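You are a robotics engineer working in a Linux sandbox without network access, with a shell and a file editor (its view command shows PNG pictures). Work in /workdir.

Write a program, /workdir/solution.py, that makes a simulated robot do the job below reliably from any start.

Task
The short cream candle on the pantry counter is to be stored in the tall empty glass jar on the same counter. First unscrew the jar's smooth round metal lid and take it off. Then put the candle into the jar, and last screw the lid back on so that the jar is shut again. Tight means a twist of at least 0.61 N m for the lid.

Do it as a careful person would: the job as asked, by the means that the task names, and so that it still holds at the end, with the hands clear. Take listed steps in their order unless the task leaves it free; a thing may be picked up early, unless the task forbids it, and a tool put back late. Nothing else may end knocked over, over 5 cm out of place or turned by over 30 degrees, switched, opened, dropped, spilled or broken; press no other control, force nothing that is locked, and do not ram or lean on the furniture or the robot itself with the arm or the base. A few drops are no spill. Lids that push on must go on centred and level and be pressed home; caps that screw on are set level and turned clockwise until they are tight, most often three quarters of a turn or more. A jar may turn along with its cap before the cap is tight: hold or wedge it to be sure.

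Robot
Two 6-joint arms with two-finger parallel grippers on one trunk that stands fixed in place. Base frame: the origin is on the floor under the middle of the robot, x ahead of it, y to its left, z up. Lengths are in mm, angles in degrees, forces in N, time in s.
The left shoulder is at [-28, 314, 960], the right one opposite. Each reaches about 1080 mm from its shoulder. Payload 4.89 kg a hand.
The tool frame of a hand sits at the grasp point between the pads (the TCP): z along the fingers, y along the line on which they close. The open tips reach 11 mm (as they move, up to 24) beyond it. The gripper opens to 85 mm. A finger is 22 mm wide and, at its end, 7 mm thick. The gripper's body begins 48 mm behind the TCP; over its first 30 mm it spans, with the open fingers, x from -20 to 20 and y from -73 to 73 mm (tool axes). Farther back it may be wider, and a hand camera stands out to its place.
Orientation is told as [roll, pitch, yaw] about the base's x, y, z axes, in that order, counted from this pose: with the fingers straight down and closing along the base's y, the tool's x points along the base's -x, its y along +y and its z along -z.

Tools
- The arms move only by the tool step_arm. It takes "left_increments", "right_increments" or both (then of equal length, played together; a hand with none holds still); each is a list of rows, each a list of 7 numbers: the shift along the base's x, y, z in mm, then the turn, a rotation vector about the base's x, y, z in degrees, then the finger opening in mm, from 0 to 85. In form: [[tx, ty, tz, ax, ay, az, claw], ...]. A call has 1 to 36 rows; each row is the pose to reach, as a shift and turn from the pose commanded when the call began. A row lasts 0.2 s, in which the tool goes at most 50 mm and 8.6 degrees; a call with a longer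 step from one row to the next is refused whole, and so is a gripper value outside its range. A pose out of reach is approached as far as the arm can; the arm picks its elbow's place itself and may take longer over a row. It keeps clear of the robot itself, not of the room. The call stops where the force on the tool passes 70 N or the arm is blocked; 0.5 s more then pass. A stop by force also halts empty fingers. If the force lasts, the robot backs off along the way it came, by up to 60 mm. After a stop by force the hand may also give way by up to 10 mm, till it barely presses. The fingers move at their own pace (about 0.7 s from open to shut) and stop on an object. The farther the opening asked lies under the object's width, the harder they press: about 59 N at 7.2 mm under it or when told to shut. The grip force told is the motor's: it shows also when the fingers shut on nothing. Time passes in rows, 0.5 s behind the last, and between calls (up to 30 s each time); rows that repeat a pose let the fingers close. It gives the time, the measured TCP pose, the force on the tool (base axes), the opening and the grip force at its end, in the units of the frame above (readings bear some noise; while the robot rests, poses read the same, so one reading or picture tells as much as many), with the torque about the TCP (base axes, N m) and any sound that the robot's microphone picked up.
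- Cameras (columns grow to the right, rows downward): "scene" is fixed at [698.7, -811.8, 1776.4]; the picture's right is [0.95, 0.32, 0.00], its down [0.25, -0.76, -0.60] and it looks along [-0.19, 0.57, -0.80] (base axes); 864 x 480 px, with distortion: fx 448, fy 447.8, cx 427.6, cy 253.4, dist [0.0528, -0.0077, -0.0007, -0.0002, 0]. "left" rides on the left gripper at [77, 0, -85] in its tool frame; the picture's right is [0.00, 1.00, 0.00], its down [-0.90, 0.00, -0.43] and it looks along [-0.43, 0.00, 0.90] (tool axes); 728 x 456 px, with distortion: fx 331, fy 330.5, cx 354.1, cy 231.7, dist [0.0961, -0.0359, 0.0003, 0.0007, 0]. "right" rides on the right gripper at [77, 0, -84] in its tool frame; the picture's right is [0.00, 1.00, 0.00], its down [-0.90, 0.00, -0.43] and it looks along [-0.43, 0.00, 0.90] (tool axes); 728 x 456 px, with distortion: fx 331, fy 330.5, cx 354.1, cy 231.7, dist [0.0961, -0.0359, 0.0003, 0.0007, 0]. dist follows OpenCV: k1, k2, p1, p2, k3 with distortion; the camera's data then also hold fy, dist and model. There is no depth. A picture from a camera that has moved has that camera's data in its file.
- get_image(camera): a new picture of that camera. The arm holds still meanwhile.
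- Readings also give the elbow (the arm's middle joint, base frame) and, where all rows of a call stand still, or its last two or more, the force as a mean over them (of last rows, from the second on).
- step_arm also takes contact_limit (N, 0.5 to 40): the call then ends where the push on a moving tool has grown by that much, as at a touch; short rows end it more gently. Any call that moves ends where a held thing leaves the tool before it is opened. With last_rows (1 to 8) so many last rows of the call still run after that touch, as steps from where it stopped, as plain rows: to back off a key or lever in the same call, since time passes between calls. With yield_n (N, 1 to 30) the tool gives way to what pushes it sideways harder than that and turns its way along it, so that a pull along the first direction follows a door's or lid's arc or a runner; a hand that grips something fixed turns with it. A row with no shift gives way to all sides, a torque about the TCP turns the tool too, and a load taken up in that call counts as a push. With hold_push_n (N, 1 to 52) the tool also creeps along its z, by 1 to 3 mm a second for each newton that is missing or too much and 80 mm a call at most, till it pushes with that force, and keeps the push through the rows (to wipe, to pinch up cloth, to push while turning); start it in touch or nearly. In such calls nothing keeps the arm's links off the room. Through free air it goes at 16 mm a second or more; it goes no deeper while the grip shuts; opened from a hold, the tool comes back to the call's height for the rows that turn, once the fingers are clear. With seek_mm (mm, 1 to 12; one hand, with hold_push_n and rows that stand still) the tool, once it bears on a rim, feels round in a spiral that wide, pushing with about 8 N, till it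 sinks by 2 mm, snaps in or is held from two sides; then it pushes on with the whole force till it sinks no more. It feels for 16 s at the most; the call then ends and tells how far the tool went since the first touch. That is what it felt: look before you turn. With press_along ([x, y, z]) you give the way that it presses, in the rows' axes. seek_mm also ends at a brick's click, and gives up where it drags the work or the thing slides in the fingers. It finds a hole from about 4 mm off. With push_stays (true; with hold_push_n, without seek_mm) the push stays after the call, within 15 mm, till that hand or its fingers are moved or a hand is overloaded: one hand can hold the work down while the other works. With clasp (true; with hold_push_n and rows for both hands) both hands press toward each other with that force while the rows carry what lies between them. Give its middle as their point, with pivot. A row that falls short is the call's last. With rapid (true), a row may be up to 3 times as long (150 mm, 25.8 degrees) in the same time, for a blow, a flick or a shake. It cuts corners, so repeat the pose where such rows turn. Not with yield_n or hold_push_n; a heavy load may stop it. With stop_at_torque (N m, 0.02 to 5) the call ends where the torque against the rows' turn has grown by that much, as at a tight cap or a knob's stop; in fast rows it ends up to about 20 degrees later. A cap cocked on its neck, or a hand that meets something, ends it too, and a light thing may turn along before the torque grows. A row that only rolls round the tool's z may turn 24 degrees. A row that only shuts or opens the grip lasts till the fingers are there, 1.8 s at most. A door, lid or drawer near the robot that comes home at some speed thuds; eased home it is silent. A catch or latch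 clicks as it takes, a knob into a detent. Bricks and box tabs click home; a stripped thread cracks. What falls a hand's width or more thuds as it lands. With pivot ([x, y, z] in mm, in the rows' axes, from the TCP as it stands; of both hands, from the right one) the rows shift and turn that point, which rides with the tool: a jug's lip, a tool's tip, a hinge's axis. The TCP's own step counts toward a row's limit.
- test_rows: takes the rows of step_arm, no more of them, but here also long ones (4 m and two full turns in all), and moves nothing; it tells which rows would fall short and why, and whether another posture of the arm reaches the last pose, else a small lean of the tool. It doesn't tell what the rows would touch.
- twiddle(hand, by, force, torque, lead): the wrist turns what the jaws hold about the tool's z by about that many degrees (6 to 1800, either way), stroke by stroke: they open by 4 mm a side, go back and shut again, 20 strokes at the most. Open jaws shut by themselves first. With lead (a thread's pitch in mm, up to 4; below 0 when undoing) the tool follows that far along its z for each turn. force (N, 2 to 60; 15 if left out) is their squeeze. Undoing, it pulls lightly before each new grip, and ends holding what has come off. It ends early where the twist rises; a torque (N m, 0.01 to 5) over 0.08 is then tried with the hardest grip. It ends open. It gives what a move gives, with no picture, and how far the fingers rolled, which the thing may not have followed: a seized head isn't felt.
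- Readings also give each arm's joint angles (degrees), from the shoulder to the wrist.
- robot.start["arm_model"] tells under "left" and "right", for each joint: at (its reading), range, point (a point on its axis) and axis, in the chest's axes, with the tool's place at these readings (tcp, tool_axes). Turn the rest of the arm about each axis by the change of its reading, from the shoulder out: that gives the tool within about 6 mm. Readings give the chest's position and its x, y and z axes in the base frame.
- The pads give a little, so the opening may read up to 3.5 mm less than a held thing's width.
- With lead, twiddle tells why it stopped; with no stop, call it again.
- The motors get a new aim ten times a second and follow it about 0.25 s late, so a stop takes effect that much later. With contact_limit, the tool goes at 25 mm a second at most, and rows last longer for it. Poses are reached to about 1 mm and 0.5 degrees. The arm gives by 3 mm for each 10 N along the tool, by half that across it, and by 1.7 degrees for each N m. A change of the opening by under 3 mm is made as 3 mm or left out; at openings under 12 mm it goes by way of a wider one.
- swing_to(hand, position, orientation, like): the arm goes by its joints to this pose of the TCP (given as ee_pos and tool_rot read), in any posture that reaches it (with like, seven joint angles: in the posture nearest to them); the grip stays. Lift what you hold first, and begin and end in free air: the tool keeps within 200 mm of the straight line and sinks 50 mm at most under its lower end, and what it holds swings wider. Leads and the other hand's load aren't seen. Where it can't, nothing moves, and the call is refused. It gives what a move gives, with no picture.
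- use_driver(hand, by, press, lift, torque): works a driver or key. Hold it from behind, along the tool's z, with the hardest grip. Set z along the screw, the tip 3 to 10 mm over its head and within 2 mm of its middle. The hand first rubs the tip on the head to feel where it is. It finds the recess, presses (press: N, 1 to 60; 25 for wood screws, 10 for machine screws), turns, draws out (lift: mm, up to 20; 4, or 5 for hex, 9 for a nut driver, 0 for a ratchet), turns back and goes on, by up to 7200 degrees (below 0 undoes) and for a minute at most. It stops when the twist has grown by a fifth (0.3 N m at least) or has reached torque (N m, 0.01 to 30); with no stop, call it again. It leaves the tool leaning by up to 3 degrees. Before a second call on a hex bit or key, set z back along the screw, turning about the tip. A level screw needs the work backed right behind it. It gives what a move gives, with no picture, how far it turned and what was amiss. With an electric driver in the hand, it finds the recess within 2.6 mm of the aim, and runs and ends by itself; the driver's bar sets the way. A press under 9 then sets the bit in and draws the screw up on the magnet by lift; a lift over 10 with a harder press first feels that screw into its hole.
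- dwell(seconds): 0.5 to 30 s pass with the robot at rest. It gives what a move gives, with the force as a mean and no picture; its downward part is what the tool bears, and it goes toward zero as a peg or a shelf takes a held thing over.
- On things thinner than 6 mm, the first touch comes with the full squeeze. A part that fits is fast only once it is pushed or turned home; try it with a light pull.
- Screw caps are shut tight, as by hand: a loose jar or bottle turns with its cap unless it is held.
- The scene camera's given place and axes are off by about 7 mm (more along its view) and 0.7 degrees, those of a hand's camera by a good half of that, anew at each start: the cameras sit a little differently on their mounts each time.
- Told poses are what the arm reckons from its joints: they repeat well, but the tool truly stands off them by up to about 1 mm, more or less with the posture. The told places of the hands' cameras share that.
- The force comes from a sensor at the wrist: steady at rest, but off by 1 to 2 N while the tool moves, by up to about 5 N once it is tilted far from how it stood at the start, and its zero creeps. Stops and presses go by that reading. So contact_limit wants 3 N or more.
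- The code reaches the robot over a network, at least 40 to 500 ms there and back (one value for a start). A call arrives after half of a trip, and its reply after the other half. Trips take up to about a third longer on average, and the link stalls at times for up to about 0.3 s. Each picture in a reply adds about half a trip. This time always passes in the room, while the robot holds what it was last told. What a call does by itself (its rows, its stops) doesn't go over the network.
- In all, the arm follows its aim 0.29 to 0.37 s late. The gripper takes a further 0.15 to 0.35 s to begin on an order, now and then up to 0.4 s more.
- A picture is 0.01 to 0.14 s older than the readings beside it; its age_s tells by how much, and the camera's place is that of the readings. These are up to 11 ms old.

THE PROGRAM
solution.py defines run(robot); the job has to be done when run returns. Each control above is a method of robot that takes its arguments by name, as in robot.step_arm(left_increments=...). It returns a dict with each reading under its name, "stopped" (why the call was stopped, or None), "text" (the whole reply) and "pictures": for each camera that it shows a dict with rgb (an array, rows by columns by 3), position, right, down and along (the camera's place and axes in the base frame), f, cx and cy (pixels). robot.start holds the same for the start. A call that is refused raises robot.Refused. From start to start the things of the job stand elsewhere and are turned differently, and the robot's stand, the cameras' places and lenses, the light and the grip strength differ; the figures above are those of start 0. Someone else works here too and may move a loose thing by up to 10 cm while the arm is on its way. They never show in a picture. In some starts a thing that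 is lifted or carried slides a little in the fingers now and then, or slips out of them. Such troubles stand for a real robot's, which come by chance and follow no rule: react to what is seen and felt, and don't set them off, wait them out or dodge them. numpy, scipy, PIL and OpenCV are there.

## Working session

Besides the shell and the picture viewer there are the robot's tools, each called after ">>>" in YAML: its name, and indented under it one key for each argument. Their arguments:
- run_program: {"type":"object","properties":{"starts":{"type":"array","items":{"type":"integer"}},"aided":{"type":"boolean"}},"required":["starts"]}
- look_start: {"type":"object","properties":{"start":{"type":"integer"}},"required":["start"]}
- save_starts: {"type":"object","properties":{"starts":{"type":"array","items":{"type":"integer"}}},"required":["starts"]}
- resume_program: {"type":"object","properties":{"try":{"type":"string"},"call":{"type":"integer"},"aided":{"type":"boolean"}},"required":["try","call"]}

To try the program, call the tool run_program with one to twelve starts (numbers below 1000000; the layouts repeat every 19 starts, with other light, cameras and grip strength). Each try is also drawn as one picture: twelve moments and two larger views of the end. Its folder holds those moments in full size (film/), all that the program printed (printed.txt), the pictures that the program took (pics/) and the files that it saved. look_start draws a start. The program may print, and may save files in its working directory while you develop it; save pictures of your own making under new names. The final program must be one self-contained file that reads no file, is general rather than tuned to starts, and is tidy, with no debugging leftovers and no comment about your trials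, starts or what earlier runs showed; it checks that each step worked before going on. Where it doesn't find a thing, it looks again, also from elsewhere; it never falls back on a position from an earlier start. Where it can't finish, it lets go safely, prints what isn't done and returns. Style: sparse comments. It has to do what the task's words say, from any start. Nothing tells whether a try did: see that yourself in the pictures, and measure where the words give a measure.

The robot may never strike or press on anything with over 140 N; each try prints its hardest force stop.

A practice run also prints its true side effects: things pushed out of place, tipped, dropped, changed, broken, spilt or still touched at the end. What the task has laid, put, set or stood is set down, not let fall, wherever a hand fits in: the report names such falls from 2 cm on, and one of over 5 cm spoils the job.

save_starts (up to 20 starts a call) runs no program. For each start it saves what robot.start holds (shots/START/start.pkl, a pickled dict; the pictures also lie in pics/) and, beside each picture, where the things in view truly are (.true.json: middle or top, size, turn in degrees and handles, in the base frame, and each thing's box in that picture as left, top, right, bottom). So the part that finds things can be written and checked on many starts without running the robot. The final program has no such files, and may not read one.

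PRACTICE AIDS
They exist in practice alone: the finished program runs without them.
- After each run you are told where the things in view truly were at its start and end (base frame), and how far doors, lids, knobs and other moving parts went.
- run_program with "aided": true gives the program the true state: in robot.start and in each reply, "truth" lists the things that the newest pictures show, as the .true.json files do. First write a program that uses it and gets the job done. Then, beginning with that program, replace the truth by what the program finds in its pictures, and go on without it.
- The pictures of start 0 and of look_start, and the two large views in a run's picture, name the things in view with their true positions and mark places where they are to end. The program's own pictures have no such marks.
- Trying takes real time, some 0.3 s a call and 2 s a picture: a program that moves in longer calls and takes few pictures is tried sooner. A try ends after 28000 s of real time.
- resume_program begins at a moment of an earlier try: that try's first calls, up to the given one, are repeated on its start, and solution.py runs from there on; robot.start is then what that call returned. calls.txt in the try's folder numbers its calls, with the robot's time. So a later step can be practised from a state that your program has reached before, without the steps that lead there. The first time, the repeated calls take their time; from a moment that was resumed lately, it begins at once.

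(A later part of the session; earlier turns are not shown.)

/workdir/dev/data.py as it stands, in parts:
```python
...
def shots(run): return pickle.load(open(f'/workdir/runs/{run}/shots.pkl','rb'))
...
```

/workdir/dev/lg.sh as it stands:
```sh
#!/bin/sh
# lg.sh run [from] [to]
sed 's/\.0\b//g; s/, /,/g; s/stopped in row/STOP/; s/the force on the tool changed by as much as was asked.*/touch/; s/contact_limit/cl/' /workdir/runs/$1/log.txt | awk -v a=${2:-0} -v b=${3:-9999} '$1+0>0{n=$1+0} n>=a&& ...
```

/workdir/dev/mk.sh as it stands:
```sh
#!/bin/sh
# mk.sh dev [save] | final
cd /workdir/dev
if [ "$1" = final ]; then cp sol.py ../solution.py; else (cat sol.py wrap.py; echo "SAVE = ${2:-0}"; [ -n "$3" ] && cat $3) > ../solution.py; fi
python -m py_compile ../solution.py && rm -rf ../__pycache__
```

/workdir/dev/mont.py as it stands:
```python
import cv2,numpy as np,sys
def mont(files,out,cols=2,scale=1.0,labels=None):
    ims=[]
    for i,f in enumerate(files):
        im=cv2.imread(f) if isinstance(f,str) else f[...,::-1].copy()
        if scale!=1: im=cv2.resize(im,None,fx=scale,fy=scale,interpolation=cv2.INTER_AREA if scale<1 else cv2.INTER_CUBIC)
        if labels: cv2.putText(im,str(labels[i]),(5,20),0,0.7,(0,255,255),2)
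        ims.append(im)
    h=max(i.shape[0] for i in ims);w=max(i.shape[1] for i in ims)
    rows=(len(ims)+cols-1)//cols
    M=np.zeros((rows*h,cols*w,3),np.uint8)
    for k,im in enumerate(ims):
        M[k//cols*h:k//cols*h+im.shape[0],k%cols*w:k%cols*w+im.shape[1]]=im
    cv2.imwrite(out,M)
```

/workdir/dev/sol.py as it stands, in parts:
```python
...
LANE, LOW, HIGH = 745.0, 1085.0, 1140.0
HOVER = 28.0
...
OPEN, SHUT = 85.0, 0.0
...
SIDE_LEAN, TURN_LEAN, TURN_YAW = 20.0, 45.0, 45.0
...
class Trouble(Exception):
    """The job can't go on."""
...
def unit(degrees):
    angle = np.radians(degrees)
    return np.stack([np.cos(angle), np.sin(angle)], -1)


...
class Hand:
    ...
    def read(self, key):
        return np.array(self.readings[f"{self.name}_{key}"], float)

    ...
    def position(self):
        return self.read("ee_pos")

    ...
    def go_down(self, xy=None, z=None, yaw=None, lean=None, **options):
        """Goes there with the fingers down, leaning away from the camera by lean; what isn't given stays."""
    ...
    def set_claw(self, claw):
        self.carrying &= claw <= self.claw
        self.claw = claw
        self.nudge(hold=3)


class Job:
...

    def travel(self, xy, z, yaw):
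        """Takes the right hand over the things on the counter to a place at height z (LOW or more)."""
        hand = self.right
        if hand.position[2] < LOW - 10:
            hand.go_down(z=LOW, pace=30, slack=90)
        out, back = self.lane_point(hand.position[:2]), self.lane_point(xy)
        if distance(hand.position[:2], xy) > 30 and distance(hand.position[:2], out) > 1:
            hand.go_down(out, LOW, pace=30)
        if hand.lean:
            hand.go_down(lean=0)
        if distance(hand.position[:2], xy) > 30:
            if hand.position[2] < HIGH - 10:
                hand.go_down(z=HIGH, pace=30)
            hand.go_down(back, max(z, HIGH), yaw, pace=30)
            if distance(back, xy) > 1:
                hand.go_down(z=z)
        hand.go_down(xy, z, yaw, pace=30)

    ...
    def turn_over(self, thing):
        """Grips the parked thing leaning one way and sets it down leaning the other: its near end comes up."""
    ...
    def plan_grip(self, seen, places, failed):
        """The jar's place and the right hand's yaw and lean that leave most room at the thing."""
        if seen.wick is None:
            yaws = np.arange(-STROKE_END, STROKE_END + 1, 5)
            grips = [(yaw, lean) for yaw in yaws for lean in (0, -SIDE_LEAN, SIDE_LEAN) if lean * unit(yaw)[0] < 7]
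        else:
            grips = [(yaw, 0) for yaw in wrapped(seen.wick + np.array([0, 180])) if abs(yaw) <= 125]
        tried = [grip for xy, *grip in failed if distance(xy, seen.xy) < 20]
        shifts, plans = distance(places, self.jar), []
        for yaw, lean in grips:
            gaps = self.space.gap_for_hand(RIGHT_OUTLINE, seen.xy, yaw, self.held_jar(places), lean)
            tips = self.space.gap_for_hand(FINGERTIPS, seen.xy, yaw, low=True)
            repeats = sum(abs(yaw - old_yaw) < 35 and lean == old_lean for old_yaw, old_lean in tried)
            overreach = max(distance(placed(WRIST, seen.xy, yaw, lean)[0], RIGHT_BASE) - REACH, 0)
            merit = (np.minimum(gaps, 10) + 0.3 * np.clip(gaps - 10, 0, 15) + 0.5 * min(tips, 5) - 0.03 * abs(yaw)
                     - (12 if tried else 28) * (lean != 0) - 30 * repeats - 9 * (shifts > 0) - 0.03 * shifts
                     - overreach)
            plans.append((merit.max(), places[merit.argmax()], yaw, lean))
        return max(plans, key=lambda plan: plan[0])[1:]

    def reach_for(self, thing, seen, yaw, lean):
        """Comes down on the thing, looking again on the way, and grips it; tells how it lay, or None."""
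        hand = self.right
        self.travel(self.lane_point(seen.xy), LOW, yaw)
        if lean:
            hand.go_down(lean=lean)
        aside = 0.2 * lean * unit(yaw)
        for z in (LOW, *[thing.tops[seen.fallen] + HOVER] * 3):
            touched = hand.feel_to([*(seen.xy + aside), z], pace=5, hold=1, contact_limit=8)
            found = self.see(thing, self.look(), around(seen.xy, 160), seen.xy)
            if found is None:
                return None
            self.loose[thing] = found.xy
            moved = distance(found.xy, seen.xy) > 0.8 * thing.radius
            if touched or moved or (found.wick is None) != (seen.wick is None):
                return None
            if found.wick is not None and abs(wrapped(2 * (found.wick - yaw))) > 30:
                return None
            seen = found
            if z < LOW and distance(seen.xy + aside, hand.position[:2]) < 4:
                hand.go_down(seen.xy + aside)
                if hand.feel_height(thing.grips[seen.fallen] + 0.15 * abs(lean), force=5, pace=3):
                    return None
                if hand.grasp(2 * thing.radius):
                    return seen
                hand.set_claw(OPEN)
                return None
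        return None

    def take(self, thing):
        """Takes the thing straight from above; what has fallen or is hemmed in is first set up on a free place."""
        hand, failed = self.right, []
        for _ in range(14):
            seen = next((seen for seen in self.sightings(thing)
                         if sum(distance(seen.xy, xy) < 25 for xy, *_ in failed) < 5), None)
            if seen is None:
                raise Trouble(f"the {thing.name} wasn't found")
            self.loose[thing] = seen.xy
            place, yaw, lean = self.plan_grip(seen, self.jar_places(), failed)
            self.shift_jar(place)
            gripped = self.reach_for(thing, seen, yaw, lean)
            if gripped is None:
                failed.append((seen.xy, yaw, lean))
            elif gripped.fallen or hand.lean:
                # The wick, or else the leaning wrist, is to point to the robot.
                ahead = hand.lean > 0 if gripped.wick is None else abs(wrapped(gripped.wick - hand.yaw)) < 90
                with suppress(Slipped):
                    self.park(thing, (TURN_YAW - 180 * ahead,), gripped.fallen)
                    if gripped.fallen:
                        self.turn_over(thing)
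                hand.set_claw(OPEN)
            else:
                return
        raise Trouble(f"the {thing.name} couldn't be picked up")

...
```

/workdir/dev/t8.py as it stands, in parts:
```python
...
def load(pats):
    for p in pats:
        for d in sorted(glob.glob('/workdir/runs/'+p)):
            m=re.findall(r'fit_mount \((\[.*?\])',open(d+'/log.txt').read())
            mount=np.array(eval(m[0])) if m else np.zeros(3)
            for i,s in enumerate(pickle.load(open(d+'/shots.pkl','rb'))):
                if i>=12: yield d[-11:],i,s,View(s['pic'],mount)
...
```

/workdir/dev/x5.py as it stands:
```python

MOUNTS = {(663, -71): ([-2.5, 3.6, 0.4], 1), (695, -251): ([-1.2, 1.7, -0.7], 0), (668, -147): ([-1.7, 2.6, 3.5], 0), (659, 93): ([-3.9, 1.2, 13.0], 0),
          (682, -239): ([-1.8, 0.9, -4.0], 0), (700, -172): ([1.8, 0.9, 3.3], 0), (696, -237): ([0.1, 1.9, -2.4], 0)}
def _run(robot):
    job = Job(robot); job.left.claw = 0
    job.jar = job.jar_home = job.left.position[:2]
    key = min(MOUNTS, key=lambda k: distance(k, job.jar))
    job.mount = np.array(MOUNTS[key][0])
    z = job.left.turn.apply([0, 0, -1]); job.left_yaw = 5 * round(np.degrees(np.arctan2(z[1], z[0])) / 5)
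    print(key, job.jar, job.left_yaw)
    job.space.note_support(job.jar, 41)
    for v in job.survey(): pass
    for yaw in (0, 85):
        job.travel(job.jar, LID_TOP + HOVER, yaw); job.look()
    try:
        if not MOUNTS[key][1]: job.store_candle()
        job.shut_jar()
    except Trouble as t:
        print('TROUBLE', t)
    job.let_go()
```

```bash
cd /workdir/dev; ./lg.sh 035_start77 15 100 200
```

```text
15 R   t154 [699.5,-171.9,1080.1] [0.1,-0.2,85] F [-0.2,0,0.5] Mz 0.02 w 84.8 0  
16 PIC 4  j[700,-173,962]/168/0 l[727,-320,882]/63/0 c[900,-209,901]/159/0
17 R take>sightings  t156 [699.4,-171.9,1139.9] [0.1,-0.2,84.9] F [0.5,-0.1,0.3] Mz 0 w 84.8 0.1  
18 R take>sightings  t159 [640.9,-520,1230] [0.1,0.1,0.1] F [0.4,-0.2,0.8] Mz 0.01 w 84.8 0  
19 R take>sightings  t160 [639.8,-519.8,1230.1] [0,0.1,0.2] F [0.6,0,0.7] Mz 0.01 w 84.8 0.1  
20 PIC 5 take>sightings j[700,-173,962]/168/0 l[727,-320,882]/63/0 c[900,-209,901]/159/0
     = spot_candle [(0.39,[900,-211])]
     = see (0.42,[906,-206],True,44)
21 R take>sightings  t164 [639.9,-260.3,1229.3] [-0.1,0.1,-0.3] F [0.4,0.1,-0.1] Mz 0.01 w 84.8 0  
22 R take>sightings  t165 [639.9,-260.5,1230.5] [0,0.1,-0.3] F [-0.1,0.1,-0.1] Mz 0.03 w 84.8 0.2  
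23 PIC 6 take>sightings j[700,-173,962]/168/0 l[727,-320,882]/63/0 c[900,-209,901]/159/0
     = spot_candle [(0.44,[899,-212])]
     = see (0.44,[899,-212],False,None)
24 R take>sightings  t168 [640,0.6,1229.9] [-0.1,0.1,0.2] F [0.2,0.3,0.2] Mz 0.02 w 84.8 0  
25 R take>sightings  t169 [639.9,0.5,1229.9] [0,0.1,0.2] F [0,0.3,0.3] Mz 0.03 w 84.8 0.1  
26 PIC 7 take>sightings j[700,-173,962]/168/0 l[727,-320,882]/63/0 c[900,-209,901]/159/0
     = spot_candle []
     = see None
     = plan_grip ([700,-172],30,-20)
27 R take>reach_for  t173 [745.2,-272.2,1139.9] [0,-0.1,29.7] F [0.2,1,-0.1] Mz 0.03 w 84.8 0  
28 R take>reach_for  t174 [744.6,-271.3,1085] [0,-0.2,30.2] F [0.1,0.5,-0.2] Mz 0.04 w 84.8 0  
29 R take>reach_for  t176 [744.4,-271.7,1085.3] [0.3,-20.1,30.1] F [0,-0.3,-0.3] Mz 0.02 w 84.8 0  
30 R take>reach_for {'cl': 8} t184 [895.6,-213.7,1084.9] [0.3,-20,30.1] F [0.1,-0.7,-0.6] Mz 0.05 w 84.8 0.1  
31 PIC 8 take>reach_for j[700,-173,962]/168/0 l[727,-320,882]/63/0 c[900,-209,901]/159/0
     = spot_candle [(0.73,[900,-210])]
     = see (0.73,[900,-210],False,None)
32 R take>reach_for {'cl': 8} t190 [896.8,-212.3,954.8] [0.4,-20,30.1] F [-0.6,0.2,0.8] Mz 0 w 84.8 0.1  
33 PIC 9 take>reach_for j[700,-173,962]/168/0 l[727,-320,882]/63/0 c[900,-209,901]/159/0
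     = spot_candle [(0.78,[900,-209]),(0.26,[837,-235])]
     = see (0.78,[900,-209],False,None)
34 R take>reach_for  t191 [897,-212.3,955.7] [-0.2,-20.2,30.5] F [0.1,-3.2,0.6] Mz 0.13 w 84.8 0.1  
35 R take>reach_for {'cl': 5} t193 [896.5,-211.7,951.9] [-0.4,-20.1,30.5] F [0.1,-0.2,0] Mz 0.04 w 84.8 0.1 STOP 4 (right hand): touch
36 R take>sightings  t195 [896.4,-210.7,1085.6] [-0.1,-19.8,30.4] F [-0.6,-0.2,0.2] Mz 0.01 w 84.8 0.1  
37 R take>sightings  t197 [744.9,-271.8,1084.4] [0.2,-19.9,30.3] F [-0.4,-0.8,0.3] Mz 0.04 w 84.8 0.1  
38 R take>sightings  t198 [744.5,-271.7,1085] [-0.2,-0.2,30.3] F [-0.3,0.4,-0.2] Mz 0.02 w 84.8 0.1  
39 R take>sightings  t200 [745.4,-271.8,1139.6] [0.2,0.1,30.3] F [0.2,0,-0.7] Mz 0.02 w 84.8 0  
40 R take>sightings  t201 [744.7,-208.9,1140] [0,0,-0.2] F [-0.7,0.4,0] Mz 0.04 w 84.8 0.1  
41 R take>sightings  t202 [744.7,-209,1085.6] [0,0,-0.2] F [-0.5,-0.2,0.5] Mz 0.02 w 84.8 0.1  
42 PIC 10 take>sightings j[700,-173,962]/168/0 l[727,-320,882]/63/0 c[900,-209,901]/159/0
     = spot_candle [(0.76,[900,-211])]
     = see (0.76,[900,-211],False,None)
     = plan_grip ([700,-172],80,-20)
43 R take>reach_for  t204 [745,-208.9,1140.1] [0,0,-0.2] F [-0.1,0.2,-0.3] Mz 0 w 84.8 0  
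44 R take>reach_for  t207 [745.4,-272,1139.6] [0,-0.2,80.4] F [-0.2,0.6,0.4] Mz 0.03 w 84.8 0.1  
45 R take>reach_for  t209 [744.5,-271.1,1084.6] [0.1,0.3,79.9] F [0.3,0.4,0.5] Mz 0.03 w 84.8 0.1  
46 R take>reach_for  t210 [744.9,-271.6,1085.1] [-0.5,-20.2,80.1] F [0.3,0.5,-0.6] Mz 0.04 w 84.8 0  
47 R take>reach_for {'cl': 8} t218 [898.9,-214.5,1084.9] [-0.4,-20.1,80.1] F [-0.9,0.3,0.3] Mz -0.02 w 84.8 0  
48 PIC 11 take>reach_for j[700,-173,962]/168/0 l[727,-320,882]/63/0 c[900,-209,901]/159/0
     = spot_candle [(0.74,[900,-210])]
     = see (0.74,[900,-210],False,None)
49 R take>reach_for {'cl': 8} t222 [898.5,-214.5,1016.5] [-1.1,-19.9,79.9] F [-4.5,0.8,1.6] Mz -0.08 w 84.8 0 STOP 16 (right hand): touch
50 PIC 12 take>reach_for j[700,-173,962]/168/0 l[727,-320,882]/63/0 c[900,-209,901]/159/0
     = spot_candle [(0.78,[900,-209]),(0.19,[859,-247])]
     = see (0.78,[900,-209],False,None)
51 R take>sightings  t224 [898.9,-214.4,1086] [0.9,-20.4,80] F [-0.5,1,0] Mz -0.01 w 84.8 0  
52 R take>sightings  t226 [744.9,-271.7,1085.3] [-0.2,-20.2,79.9] F [-0.1,0.6,0.1] Mz 0.02 w 84.8 0.1  
53 R take>sightings  t227 [745.1,-271.9,1085.7] [0.2,0.5,79.8] F [0.4,0.5,-0.2] Mz 0.04 w 84.8 0  
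54 R take>sightings  t228 [744.8,-272.1,1139.1] [0.2,-0.1,79.8] F [-0.2,-0.4,0.2] Mz 0 w 84.8 0.1  
55 R take>sightings  t231 [745.3,-208.5,1140] [-0.2,0,0.1] F [0,0.5,0.2] Mz 0.02 w 84.8 0  
56 R take>sightings  t233 [745.6,-208.8,1085.2] [-0.2,0,0.1] F [-0.9,0.3,0.7] Mz 0.04 w 84.8 0  
57 PIC 13 take>sightings j[700,-173,962]/168/0 l[727,-320,882]/63/0 c[900,-209,901]/159/0
     = spot_candle [(0.76,[900,-211])]
     = see (0.76,[900,-211],False,None)
     = plan_grip ([700,-172],-5,-20)
58 R take>reach_for  t235 [744.4,-271.6,1084.8] [0.3,-0.1,0.1] F [-0.8,0.4,-1.1] Mz 0.03 w 84.8 0  
59 R take>reach_for  t236 [745.4,-271.7,1085.6] [-0.2,-0.1,-5.1] F [-0.3,0,-0.1] Mz 0.01 w 84.8 0  
60 R take>reach_for  t237 [745.4,-271.6,1085.2] [0,-19.7,-5.1] F [0.2,0,0] Mz 0 w 84.8 0  
61 R take>reach_for {'cl': 8} t245 [895.6,-210.7,1085.2] [0,-19.7,-5.1] F [-0.8,-0.2,0.2] Mz 0.02 w 84.8 0  
62 PIC 14 take>reach_for j[700,-173,962]/168/0 l[727,-320,882]/63/0 c[900,-209,901]/159/0
     = spot_candle [(0.7,[900,-211])]
     = see (0.7,[900,-211],False,None)
63 R take>reach_for {'cl': 8} t248 [895.7,-211.1,1032] [0.4,-20,-5] F [-2.5,-0.5,1.5] Mz 0.06 w 84.8 0.2 STOP 14 (right hand): touch
64 PIC 15 take>reach_for j[700,-173,962]/168/0 l[727,-320,882]/63/0 c[900,-209,901]/159/0
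     = spot_candle [(0.65,[900,-210])]
     = see (0.65,[900,-210],False,None)
65 R take>sightings  t250 [895.8,-210.8,1085.1] [-0.4,-19.9,-4.8] F [-0.5,-0.2,0.2] Mz 0.01 w 84.8 0  
66 R take>sightings  t252 [745,-271.7,1085.2] [0.4,-19.9,-5] F [-0.6,-0.3,-0.2] Mz 0.03 w 84.8 0.1  
67 R take>sightings  t254 [745,-272.1,1084.7] [-0.4,-0.3,-4.9] F [-0.5,0.2,0.2] Mz 0.03 w 84.8 0.1  
68 R take>sightings  t255 [744.9,-271.9,1140.3] [0.2,0.2,-4.9] F [-0.3,0.4,0.1] Mz 0.01 w 84.8 0  
69 R take>sightings  t256 [745.4,-210.2,1139.8] [0.1,0.2,-0.3] F [0.4,-0.1,-0.6] Mz 0.02 w 84.8 0  
70 R take>sightings  t258 [744.8,-209.9,1085.4] [0,-0.4,0.2] F [-0.5,1.1,0.5] Mz 0.04 w 84.8 0.1  
71 PIC 16 take>sightings j[700,-173,962]/168/0 l[727,-320,882]/63/0 c[900,-209,901]/159/0
     = spot_candle [(0.74,[900,-211])]
     = see (0.74,[900,-211],False,None)
     = plan_grip ([700,-172],80,0)
72 R take>reach_for  t260 [744.8,-210,1140.2] [-0.4,0.3,0.2] F [0.1,0.5,0.7] Mz 0 w 84.8 0.1  
73 R take>reach_for  t262 [745.5,-271.2,1139.9] [0.3,0,79.9] F [0,-0.2,-0.3] Mz 0.01 w 84.8 0.1  
74 R take>reach_for  t264 [745,-271.4,1084.5] [-0.2,0,79.8] F [0,0.1,-0.2] Mz 0.05 w 84.8 0  
75 R take>reach_for {'cl': 8} t271 [879.6,-218.9,1083.9] [-0.4,-0.5,79.8] F [-0.2,-0.2,0.2] Mz 0.02 w 84.8 0  
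76 PIC 17 take>reach_for j[700,-173,962]/168/0 l[727,-320,882]/63/0 c[900,-209,901]/159/0
     = spot_candle [(0.7,[900,-210])]
     = see (0.7,[900,-210],False,None)
77 R take>reach_for {'cl': 8} t276 [893.3,-212,998.9] [-0.9,-0.6,79.7] F [-2.7,0.4,0.7] Mz 0 w 84.8 0.1 STOP 21 (right hand): touch
78 PIC 18 take>reach_for j[700,-173,962]/168/0 l[727,-320,882]/63/0 c[900,-209,901]/159/0
     = spot_candle [(0.72,[900,-210]),(0.15,[859,-241])]
     = see (0.72,[900,-210],False,None)
79 R take>sightings  t277 [891.8,-212.9,1050.6] [-0.3,-0.1,79.8] F [0.3,0.6,-1] Mz 0.04 w 84.8 0.1  
80 R take>sightings  t279 [745.2,-272.1,1085.1] [0.2,0.2,79.7] F [0,0.6,-0.4] Mz 0.01 w 84.8 0.1  
81 R take>sightings  t280 [744.8,-272.1,1140.2] [-0.2,-0.2,79.8] F [-0.4,0.3,-0.6] Mz 0.02 w 84.8 0  
82 R take>sightings  t283 [744.8,-209.9,1139.7] [0,0.3,0.1] F [0.2,-0.6,0] Mz 0.01 w 84.8 0.1  
83 R take>sightings  t285 [745.2,-209.9,1085.6] [-0.1,-0.2,0.1] F [-0.7,0.3,0.6] Mz 0.04 w 84.8 0  
84 PIC 19 take>sightings j[700,-172,962]/168/0 l[727,-320,882]/63/0 c[900,-209,901]/159/0
     = spot_candle [(0.74,[900,-211])]
     = see (0.74,[900,-211],False,None)
     = plan_grip ([700,-172],30,0)
85 R take>reach_for  t287 [745,-271.9,1084.8] [0.3,0.1,0.2] F [-0.5,0.4,0.1] Mz 0.04 w 84.8 0  
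86 R take>reach_for  t288 [745.2,-271.7,1085.1] [0.2,0,30.1] F [-0.6,-0.4,0.2] Mz 0 w 84.8 0.1  
87 R take>reach_for {'cl': 8} t295 [878,-218.2,1084.2] [0.1,-0.3,30] F [-0.4,-0.5,0] Mz 0.04 w 84.8 0  
88 PIC 20 take>reach_for j[700,-172,962]/168/0 l[727,-320,882]/63/0 c[900,-209,901]/159/0
     = spot_candle [(0.74,[900,-210])]
     = see (0.74,[900,-210],False,None)
89 R take>reach_for {'cl': 8} t300 [892.1,-214,1003.6] [0.4,-0.5,30.2] F [-1.6,-1.3,1.8] Mz 0.15 w 84.8 0.1 STOP 20 (right hand): touch
90 PIC 21 take>reach_for j[700,-172,962]/168/0 l[727,-320,882]/63/0 c[900,-209,901]/159/0
     = spot_candle [(0.72,[900,-210]),(0.16,[846,-231])]
     = see (0.72,[900,-210],False,None)
91 R take>sightings  t302 [890.4,-213.9,1057.2] [-0.5,-0.3,30] F [0,0.4,-1.2] Mz 0.02 w 84.8 0  
92 R take>sightings  t304 [745.2,-272.1,1084.3] [0.1,0,30.1] F [0.1,-0.1,-0.3] Mz 0.04 w 84.8 0  
93 R take>sightings  t305 [745.2,-272.1,1140.5] [0.1,0.1,30.1] F [0.4,0.7,-0.7] Mz 0.01 w 84.8 0  
94 R take>sightings  t307 [745,-209.6,1139.9] [-0.1,0.1,-0.3] F [-1.2,1.4,-0.2] Mz 0.01 w 84.8 0.1  
95 R take>sightings  t308 [744.8,-210.4,1085.4] [-0.2,-0.4,0.2] F [-0.2,-0.2,0.2] Mz 0.02 w 84.8 0.1  
96 PIC 22 take>sightings j[700,-172,962]/168/0 l[727,-320,882]/63/0 c[900,-209,901]/159/0
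     = spot_candle [(0.75,[900,-211])]
     = see (0.75,[900,-211],False,None)
97 R take>sightings  t312 [745.1,-209.1,1084.7] [0,0.4,84.8] F [0.3,0.1,0.4] Mz 0.01 w 84.8 0.1  
98 PIC 23 take>sightings j[700,-172,962]/168/0 l[727,-320,882]/63/0 c[900,-209,901]/159/0
     = spot_candle [(0.7,[901,-211])]
     = see (0.7,[901,-211],False,None)
99 R take>sightings  t317 [745.1,-210.6,1084.4] [-0.1,-0.2,-84.9] F [0.2,0.7,-0.3] Mz 0.03 w 84.8 0  
100 PIC 24 take>sightings j[700,-172,962]/168/0 l[727,-320,882]/63/0 c[900,-209,901]/159/0
     = spot_candle [(0.69,[899,-210]),(0.27,[734,-130])]
     = see (0.69,[899,-210],False,None)
```

```bash
cd /workdir/dev; python - <<'E'
s=open('sol.py').read()
def rep(a,b):
    global s
    assert s.count(a)==1,a
    s=s.replace(a,b)
rep('''for lean in (0, -SIDE_LEAN, SIDE_LEAN) if lean * unit(yaw)[0] < 7]
''','''for lean in (0, -SIDE_LEAN, SIDE_LEAN) if lean * unit(yaw)[0] < 7]
            grips += [(side * yaw, TURN_LEAN) for yaw in range(110, 156, 5) for side in (1, -1)]
''')
rep("repeats = sum(abs(yaw - old_yaw) < 35 and lean == old_lean for old_yaw, old_lean in tried)","repeats = sum(max(1 - abs(yaw - old_yaw) / 40, 0) for old_yaw, old_lean in tried if lean == old_lean)")
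rep('''                     - (12 if tried else 28) * (lean != 0) - 30 * repeats - 9 * (shifts > 0) - 0.03 * shifts
                     - overreach)''','''                     - (12 if tried else 28) * (lean != 0) - 30 * repeats - 9 * (shifts > 0) - 0.03 * shifts
                     - overreach)''')
rep('''        aside = 0.2 * lean * unit(yaw)
        for z in (LOW, *[thing.tops[seen.fallen] + HOVER] * 3):
''','''        aside, opening = 0.2 * lean * unit(yaw), 2 * thing.radius + 18
        for z in (LOW, *[thing.tops[seen.fallen] + HOVER] * 3):
            if z < LOW and hand.claw != opening:
                hand.set_claw(opening)
''')
rep("thing.grips[seen.fallen] + 0.15 * abs(lean), force=5","thing.grips[seen.fallen] + 3 * (lean != 0), force=5")
rep('''                    return seen
                hand.set_claw(OPEN)
                return None''','''                    return seen
                hand.set_claw(opening)
                return None''')
rep('''for xy, *_ in failed) < 5), None)
            if seen is None:
                raise Trouble(f"the {thing.name} wasn't found")''','''for xy, *_ in failed) < 7), None)
            if seen is None:
                break''')
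rep('''                failed.append((seen.xy, yaw, lean))
            elif''','''                failed.append((seen.xy, yaw, lean))
                self.rise()
            elif''')
rep('''                        self.turn_over(thing)
                hand.set_claw(OPEN)
            else:
                return
        raise Trouble(f"the {thing.name} couldn't be picked up")''','''                        self.turn_over(thing)
            else:
                return
            hand.set_claw(OPEN)
        raise Trouble(f"the {thing.name} " + ("couldn't be picked up" if failed else "wasn't found"))''')
rep('''    def travel(self, xy, z, yaw):
        """Takes the right hand over the things on the counter to a place at height z (LOW or more)."""
        hand = self.right
        if hand.position[2] < LOW - 10:
            hand.go_down(z=LOW, pace=30, slack=90)
''','''    def rise(self):
        """Takes the right hand straight up to LOW, or as far as it reaches."""
        if self.right.position[2] < LOW - 10:
            self.right.go_down(z=LOW, pace=30, slack=90)

    def travel(self, xy, z, yaw):
        """Takes the right hand over the things on the counter to a place at height z (LOW or more)."""
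        hand = self.right
        self.rise()
''')
open('sol.py','w').write(s)
E
./mk.sh dev 1 x5.py
```

```text
(no output)
```

>>> resume_program:
  try: "034_start77"
  call: 67
  aided: true

```text
start 77: the program ran to its end; ended at 599 s after 230 calls; force stops 0; side effects: none; picture: runs/036_start77/film.png
truly, at the start (base frame, mm): empty jar middle [700.0, -172.0, 962.0], turned 168.0 degrees; candle middle [843.0, -287.0, 901.0], turned 154.0 degrees; lid middle [700.0, -172.0, 1045.0], turned 168.0 degrees
truly, at the end (base frame, mm): empty jar middle [700.0, -172.0, 962.0], turned 167.0 degrees; candle middle [700.0, -171.0, 905.0], turned -58.0 degrees; lid middle [700.0, -172.0, 1046.0], turned -179.0 degrees; baking cupboard latch middle [645.0, -18.0, 733.0], turned to -0.0 degrees (shut 0.0, open 90.0); microwave start button middle [826.0, 76.0, 949.0], slid to -0.0 (shut 0.0, open 3.0); slotted wooden block middle [887.0, -90.0, 975.0], turned -94.0 degrees; bread roll middle [810.0, -545.0, 902.0]
truly, parts that move: microwave start button slides from 0 (shut) to 3 (open) mm: -0 at the start, -0 to -0 on the way, -0 at the end; baking cupboard latch turns from 0 (shut) to 90 (open) degrees: -0 at the start, -0 to -0 on the way, -0 at the end; microwave timer dial turns from 0 (shut) to 180 (open) degrees: 0 at the start, 0 to 0 on the way, 0 at the end; microwave stop button slides from 0 (shut) to 3 (open) mm: -0 at the start, -0 to -0 on the way, -0 at the end
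(700, -172) [ 699.9 -171.5] -35
Something has slipped out of the fingers.
The lid was turned by 265 degrees to a twist of 0.96 N m.
```

```bash
cd /workdir/dev; ./lg.sh 036_start77 26 85 170
```

```text
26 PIC 7 take>sightings j[700,-173,962]/168/0 l[727,-320,882]/63/0 c[900,-209,901]/159/0
     = spot_candle []
     = see None
     = plan_grip ([700,-172],-115,45)
27 R take>reach_for  t174 [745.4,-271.9,1140.1] [-0.1,0.1,-115.1] F [0.2,0,-0.1] Mz 0.04 w 84.8 0  
28 R take>reach_for  t175 [745.1,-270.5,1085.5] [-0.1,0.1,-115] F [0.2,1.1,0.8] Mz 0.03 w 84.8 0  
29 R take>reach_for  t178 [744.6,-270.6,1085.8] [0.3,44.7,-115] F [0.3,-0.4,0.2] Mz 0.07 w 84.8 0.1  
30 R take>reach_for {'cl': 8} t185 [896.8,-219.3,1084.4] [0.2,44.6,-115.1] F [0,-0.2,-0.3] Mz 0.04 w 84.8 0  
31 PIC 8 take>reach_for j[700,-173,962]/168/0 l[727,-320,882]/63/0 c[900,-209,901]/159/0
     = spot_candle [(0.5,[900,-209])]
     = see (0.5,[900,-209],False,None)
32 R take>reach_for  t188 [896.8,-219.2,1084.5] [0.2,44.6,-115.1] F [0.1,-0.1,-0.1] Mz 0.04 w 56.1 0  
33 R take>reach_for {'cl': 8} t193 [895.7,-218.7,987.2] [0.5,44.6,-115.2] F [-2.4,-1.9,1] Mz -0.08 w 56.1 0 STOP 22 (right hand): touch
34 PIC 9 take>reach_for j[700,-173,962]/168/0 l[727,-320,882]/63/0 c[900,-209,901]/159/0
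     = spot_candle [(0.69,[900,-210]),(0.24,[863,-224])]
     = see (0.69,[900,-210],False,None)
35 R take>rise  t195 [895.5,-217.6,1084.9] [-0.6,45,-115.4] F [0,0.3,0.2] Mz 0.01 w 56.1 0.1  
36 R store_candle>take  t196 [895.5,-217.6,1084.8] [-0.6,45,-115.4] F [-0.1,0.2,0.1] Mz 0 w 84.8 0  
37 R take>sightings  t199 [745.6,-272,1084.7] [0.1,45.1,-115.2] F [0.3,-0.9,0.2] Mz 0.08 w 84.8 0  
38 R take>sightings  t201 [745.2,-271.8,1085.7] [0,0.1,-115.3] F [-0.2,0,-0.3] Mz 0.03 w 84.8 0.2  
39 R take>sightings  t202 [745.2,-271.8,1139.6] [0,0.1,-115.3] F [-0.5,0.6,-0.3] Mz 0.01 w 84.8 0.1  
40 R take>sightings  t206 [745.3,-210.1,1139.2] [-0.1,-0.1,0] F [-0.3,0.2,0.1] Mz 0.03 w 84.8 0  
41 R take>sightings  t207 [744.5,-209.7,1085.9] [-0.1,-0.1,-0.1] F [-0.1,-0.2,0.6] Mz 0.04 w 84.8 0  
42 PIC 10 take>sightings j[700,-173,962]/168/0 l[727,-320,882]/63/0 c[900,-209,901]/159/0
     = spot_candle [(0.75,[900,-211])]
     = see (0.75,[900,-211],False,None)
     = plan_grip ([700,-172],-155,45)
43 R take>reach_for  t209 [744.6,-209.6,1140] [0.1,0.2,-0.1] F [0.7,0,-0.3] Mz 0.02 w 84.8 0.1  
44 R take>reach_for  t214 [745.5,-271.7,1139.4] [0,-0.2,-154.8] F [-0.1,0.3,-0.2] Mz 0.03 w 84.8 0.1  
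45 R take>reach_for  t215 [744.7,-271.4,1085.3] [0.3,0,-155.3] F [0.6,0.4,0] Mz 0.03 w 84.8 0  
46 R take>reach_for  t217 [745.1,-271.2,1085.3] [-0.1,45,-155.3] F [-1.6,-1.3,-0.3] Mz 0.07 w 84.8 0  
47 R take>reach_for {'cl': 8} t225 [891.1,-214.9,1085.5] [-0.1,44.9,-155.3] F [-1.5,-1.2,-0.2] Mz 0.04 w 84.8 0.1  
48 PIC 11 take>reach_for j[700,-173,962]/168/0 l[727,-320,882]/63/0 c[900,-209,901]/159/0
     = spot_candle [(0.58,[900,-209])]
     = see (0.58,[900,-209],False,None)
49 R take>reach_for  t227 [891.1,-215,1085.5] [-0.1,44.9,-155.3] F [-1.6,-1.1,-0.1] Mz 0.03 w 56.1 0  
50 R take>reach_for {'cl': 8} t234 [892.3,-213,954] [-0.1,44.9,-155.3] F [-0.6,-0.9,0.3] Mz 0.09 w 56.1 0  
51 PIC 12 take>reach_for j[700,-173,962]/168/0 l[727,-320,882]/63/0 c[900,-209,901]/159/0
     = spot_candle [(0.36,[900,-210])]
     = see (0.36,[900,-210],False,None)
52 R take>reach_for  t235 [891.8,-213.9,954.4] [-0.1,44.9,-155.3] F [-0.6,-1.3,0.8] Mz 0.12 w 56.1 0  
53 R take>reach_for {'cl': 5} t237 [891.3,-214,933.6] [0.3,45.3,-155] F [-0.5,-1,0.1] Mz 0.08 w 56.1 0  
54 R take>reach_for  t239 [891.3,-213.7,934.6] [0.5,45.4,-154.8] F [-1.1,-0.9,3.1] Mz 0.07 w 37.6 68.8  
     = parking_place ([719,-360],-135)
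55 R park>rise  t241 [891.4,-214,1084.7] [-0.5,44.6,-155.2] F [-0.4,-0.8,0.3] Mz 0.05 w 24.4 1.4 STOP 7 (right hand): the held thing left the tool; the commanded pose is 
56 R store_candle>take  t244 [891.6,-213.9,1084.8] [-0.4,44.7,-155.1] F [-0.7,-1.2,-0.1] Mz 0.08 w 85.1 0  
57 R take>sightings  t246 [744.6,-271.4,1084.9] [-0.4,44.9,-155.6] F [-0.8,-1,0.5] Mz 0.07 w 85.1 0.2  
58 R take>sightings  t248 [745.2,-271.6,1085.2] [0.2,-0.1,-155.3] F [-0.2,0,0.3] Mz 0.01 w 85.1 0.1  
59 R take>sightings  t249 [745,-271.8,1139.7] [-0.3,0.2,-155.4] F [-0.3,0.7,-0.1] Mz 0 w 85.1 0.1  
60 R take>sightings  t254 [718.9,-360.1,1139.5] [0.1,-0.1,0.3] F [0,0.5,0.3] Mz 0.01 w 85.1 0.1  
61 R take>sightings  t255 [719.2,-360.1,1085.7] [0.1,-0.1,-0.2] F [-0.2,0,0.4] Mz 0.04 w 85.1 0.1  
62 PIC 13 take>sightings j[700,-173,962]/168/0 l[727,-320,882]/63/0 c[888,-222,901]/158/0
     = spot_candle []
     = see None
63 R take>sightings  t259 [718.4,-360.1,1084.9] [0.2,-0.1,84.8] F [-0.6,-0.2,-0.1] Mz 0.02 w 85.1 0  
64 PIC 14 take>sightings j[700,-173,962]/168/0 l[727,-320,882]/63/0 c[888,-222,901]/158/0
     = spot_candle [(0.16,[824,-261])]
     = see None
65 R take>sightings  t264 [718.9,-359.2,1085] [-0.1,0.3,-84.8] F [-0.3,0.2,-0.2] Mz 0.03 w 85.1 0.1  
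66 PIC 15 take>sightings j[700,-173,962]/168/0 l[727,-320,882]/63/0 c[888,-222,901]/158/0
     = spot_candle []
     = see None
67 R take>sightings  t266 [719.1,-359.5,1140] [-0.2,-0.2,-84.7] F [0.3,0.1,0.6] Mz 0.02 w 85.1 0  
68 R take>sightings  t269 [639.7,-519.9,1229.6] [0.1,0,-0.2] F [-0.2,0.6,0.5] Mz 0.02 w 85.1 0.1  
69 R take>sightings  t270 [639.8,-519.8,1229.6] [0,0,0.3] F [-0.2,0.8,0] Mz 0.04 w 85.1 0  
70 PIC 16 take>sightings j[700,-173,962]/168/0 l[727,-320,882]/63/0 c[888,-222,901]/158/0
     = spot_candle [(0.44,[887,-223])]
     = see (0.44,[887,-223],False,None)
71 R take>sightings  t274 [640.6,-259.8,1230.3] [-0.2,0,-0.3] F [0.1,-0.1,-0.1] Mz 0.02 w 85.1 0.1  
72 R take>sightings  t275 [639.6,-260.8,1230] [0.2,0,0.1] F [0.5,0.8,-0.4] Mz 0.02 w 85.1 0  
73 PIC 17 take>sightings j[700,-173,962]/168/0 l[727,-320,882]/63/0 c[888,-222,901]/158/0
     = spot_candle [(0.47,[887,-224])]
     = see (0.47,[887,-224],False,None)
74 R take>sightings  t278 [639.6,0.5,1230.1] [-0.1,0,0] F [-0.6,0,0.3] Mz 0.02 w 85.1 0.1  
75 R take>sightings  t279 [640.7,0.1,1229.9] [0,0,0] F [-0.2,0.3,0.7] Mz 0.03 w 85.1 0  
76 PIC 18 take>sightings j[700,-173,962]/168/0 l[727,-320,882]/63/0 c[888,-222,901]/158/0
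     = spot_candle []
     = see None
     = plan_grip ([700,-172],-155,45)
77 R take>reach_for  t285 [744.9,-272.1,1140.8] [-0.1,0.1,-154.9] F [0.5,0.3,0] Mz 0.03 w 85.1 0  
78 R take>reach_for  t286 [744.7,-271,1084.5] [0,0.1,-154.8] F [0.5,1.2,0.5] Mz 0.02 w 85.1 0.2  
79 R take>reach_for  t288 [745.2,-271.5,1084.3] [0.2,44.9,-155.2] F [-1.3,-1.8,0.7] Mz 0.11 w 85.1 0.1  
80 R take>reach_for {'cl': 8} t295 [878.4,-227.5,1085.2] [0.2,44.9,-155.2] F [-0.8,-1.1,0] Mz 0.08 w 85.1 0  
81 PIC 19 take>reach_for j[700,-173,962]/168/0 l[727,-320,882]/63/0 c[888,-222,901]/158/0
     = spot_candle [(0.64,[888,-222])]
     = see (0.64,[888,-222],False,None)
82 R take>reach_for  t297 [878.3,-227.6,1085.2] [0.2,44.9,-155.2] F [-0.6,-0.8,-0.1] Mz 0.05 w 56.4 0  
83 R take>reach_for {'cl': 8} t304 [880.2,-226.1,954.8] [0.2,44.9,-155.2] F [-0.7,-0.6,0.8] Mz 0.06 w 56.4 0.1  
84 PIC 20 take>reach_for j[700,-173,962]/168/0 l[727,-320,882]/63/0 c[888,-222,901]/158/0
     = spot_candle [(0.41,[888,-223])]
     = see (0.41,[888,-223],False,None)
85 R take>reach_for  t305 [880.2,-226.2,955] [-0.4,45.2,-155.1] F [-0.8,-1,0.3] Mz 0.07 w 56.4 0.1  
```

```bash
cd /workdir/dev; ./lg.sh 036_start77 85 125 150; python - <<'E'
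import pickle
from mont import mont
S=pickle.load(open('/workdir/runs/036_start77/shots.pkl','rb'))
mont([S[i]['pic']['rgb'] for i in (9,12,20,21)],'/tmp/m.png',2,labels=[9,12,20,21])
E
```

```text
85 R take>reach_for  t305 [880.2,-226.2,955] [-0.4,45.2,-155.1] F [-0.8,-1,0.3] Mz 0.07 w 56.4 0.1  
86 R take>reach_for {'cl': 5} t307 [880.1,-226.2,934] [-0.4,45.2,-155.1] F [-1.2,-1.3,0.3] Mz 0.09 w 56.4 0.1  
87 R take>reach_for  t309 [880,-226.2,934.3] [-0.4,45.2,-155.1] F [-1.4,-1.8,0.6] Mz 0.11 w 37.6 70.3  
     = parking_place ([719,-360],-135)
88 R park>rise  t311 [880,-226,1084.5] [0.1,44.9,-155.2] F [-0.3,-1.4,-0.6] Mz 0.11 w 37.6 71.3  
89 R take>park  t313 [745.1,-272.3,1085.3] [0.1,44.8,-155.2] F [-1.4,-1,-0.6] Mz 0.04 w 37.6 70.9  
90 R take>park  t315 [745.2,-271.6,1085.2] [-0.2,0.1,-155.4] F [-0.2,-0.3,-0.9] Mz 0.01 w 37.6 70.9  
91 R take>park  t317 [744.8,-271.9,1140] [0.2,-0.1,-155.4] F [-0.7,0.6,-0.5] Mz 0.02 w 37.6 70.7  
92 R take>park  t318 [719,-360.2,1139.6] [-0.1,0.3,-134.7] F [-0.4,1.1,-0.3] Mz 0.02 w 37.6 71.1  
93 R take>park  t320 [719.4,-360,1085.6] [-0.2,-0.4,-135.2] F [-0.5,0.7,-0.5] Mz 0.03 w 37.6 71.2  
94 R take>park  t322 [719.1,-359.5,1085.7] [0.1,44.9,-135.3] F [-0.1,-0.6,-0.6] Mz 0.06 w 37.6 70.8  
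95 R take>park {'cl': 5} t328 [719.3,-359.6,955.2] [0.1,45,-135.2] F [0,-1.3,0.8] Mz 0.1 w 37.3 70.5 STOP 29 (right hand): touch
96 R take>park  t330 [719.3,-359.5,955.2] [0.1,45,-135.2] F [0.3,-1.1,0.4] Mz 0.12 w 85.1 0  
97 R take>park  t332 [719.1,-359.3,995.6] [0.1,45,-135.2] F [-0.8,-0.7,-0.4] Mz 0 w 85.1 0  
98 R store_candle>take  t333 [719.1,-359.3,995.5] [0.1,45,-135.2] F [-0.5,-0.8,-0.6] Mz 0.03 w 85.1 0  
99 R sightings>rise  t335 [719,-359.6,1084.9] [0.1,45,-135.2] F [-0.9,-1,-0.4] Mz 0.02 w 85.1 0  
100 R take>sightings  t337 [718.7,-360.1,1084.9] [-0.1,0.3,-135.3] F [0,0.2,0.4] Mz 0.02 w 85.1 0  
101 R take>sightings  t341 [719.1,-359.9,1084.8] [-0.1,-0.1,0.1] F [0.2,0.7,-0.2] Mz 0.02 w 85.1 0  
102 PIC 21 take>sightings j[700,-173,962]/168/0 l[727,-320,882]/63/0 c[726,-392,894]/180/90
     = spot_candle []
     = see (0.42,[725.9,-393],True,272)
     = plan_grip ([700,-172],-88,0)
103 R take>reach_for  t343 [718.9,-359.6,1140] [-0.1,-0.1,0.1] F [-0.5,0,-0.6] Mz 0.02 w 85.1 0.1  
104 R take>reach_for  t346 [726.1,-392.9,1139.9] [0,0,-87.9] F [-0.2,0.3,0.1] Mz 0.03 w 85.1 0.1  
105 R take>reach_for  t347 [725.8,-393,1085.3] [-0.1,0,-87.8] F [0.1,0.9,-0.4] Mz 0.07 w 85.1 0  
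106 R take>reach_for {'cl': 8} t348 [725.7,-393.1,1084.5] [-0.1,0,-87.8] F [-0.4,0.8,0.1] Mz 0.05 w 85.1 0  
107 PIC 22 take>reach_for j[700,-173,962]/168/0 l[727,-320,882]/63/0 c[726,-392,894]/180/90
     = spot_candle []
     = see (0.42,[725.9,-391],True,272)
108 R take>reach_for  t351 [725.7,-393.1,1084.5] [-0.1,0,-87.8] F [-0.4,0.9,-0.3] Mz 0.06 w 56.1 0  
109 R take>reach_for {'cl': 8} t358 [726.2,-391.3,941] [-0.1,0,-87.8] F [0.1,0.4,-0.1] Mz 0.02 w 56.1 0.1  
110 PIC 23 take>reach_for j[700,-173,962]/168/0 l[727,-320,882]/63/0 c[726,-392,894]/180/90
     = spot_candle []
     = see (0.38,[725.9,-393],True,272)
111 R take>reach_for  t359 [725.7,-393.1,941.4] [-0.1,0,-87.8] F [0,0.4,0.2] Mz 0.03 w 56.1 0.1  
112 R take>reach_for {'cl': 5} t363 [726.1,-393,902.1] [-0.1,0,-87.8] F [-0.5,0.1,0.7] Mz 0.04 w 56.1 0  
113 R take>reach_for  t365 [725.8,-393,902.2] [0.3,0,-87.8] F [-0.5,0.1,0.5] Mz 0.02 w 38 68.6  
     = parking_place ([719,-360],-135)
114 R park>rise  t367 [725.6,-392.9,1085.1] [-0.1,0,-87.8] F [-0.1,0.8,-0.7] Mz 0.03 w 37.6 69.8  
115 R take>park  t368 [725.6,-392.7,1139.7] [0,0,-87.8] F [-0.3,-0.1,-1.4] Mz 0 w 37.6 69.9  
116 R take>park  t370 [719.2,-359.8,1140.5] [-0.1,-0.1,-135.3] F [0.2,0.2,-0.4] Mz 0.02 w 37.6 69.3  
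117 R take>park  t372 [718.3,-360.7,1084.4] [0.4,0.2,-134.8] F [-0.2,0.3,-0.7] Mz 0.04 w 37.6 69.6  
118 R take>park {'cl': 5} t379 [718.9,-360.5,920] [0.3,0.2,-134.8] F [0.3,0.5,0.5] Mz 0.03 w 37.3 68.6 STOP 35 (right hand): touch
119 R take>park  t382 [718.9,-360.5,920] [0.3,0.2,-134.8] F [0.2,0.4,-0.1] Mz 0.03 w 85.1 0.1  
120 R take>park  t383 [719.1,-360.5,960] [-0.1,-0.1,-134.8] F [0.5,0.1,-0.9] Mz 0.02 w 85.1 0  
121 R take>turn_over  t385 [719,-360.5,985.2] [-0.1,-0.1,-134.8] F [0.7,0.3,-1.1] Mz -0.01 w 85.1 0.1  
122 R take>turn_over  t388 [719.1,-360.3,985.5] [-0.1,0.2,-45.1] F [-0.3,-0.3,-0.1] Mz 0.02 w 85.1 0  
123 R take>turn_over  t392 [713.1,-365.6,985] [0,-45.1,45] F [-0.8,-1.3,-0.1] Mz 0.04 w 85.1 0  
124 R take>turn_over {'cl': 5} t396 [713.4,-365.4,904] [0.1,-45,44.9] F [-0.6,-0.3,0.1] Mz 0.01 w 85.1 0  
125 R take>turn_over  t399 [713.3,-365.4,904.3] [0,-45.1,44.9] F [-0.3,-0.9,0.3] Mz 0.07 w 38 69.7  
```

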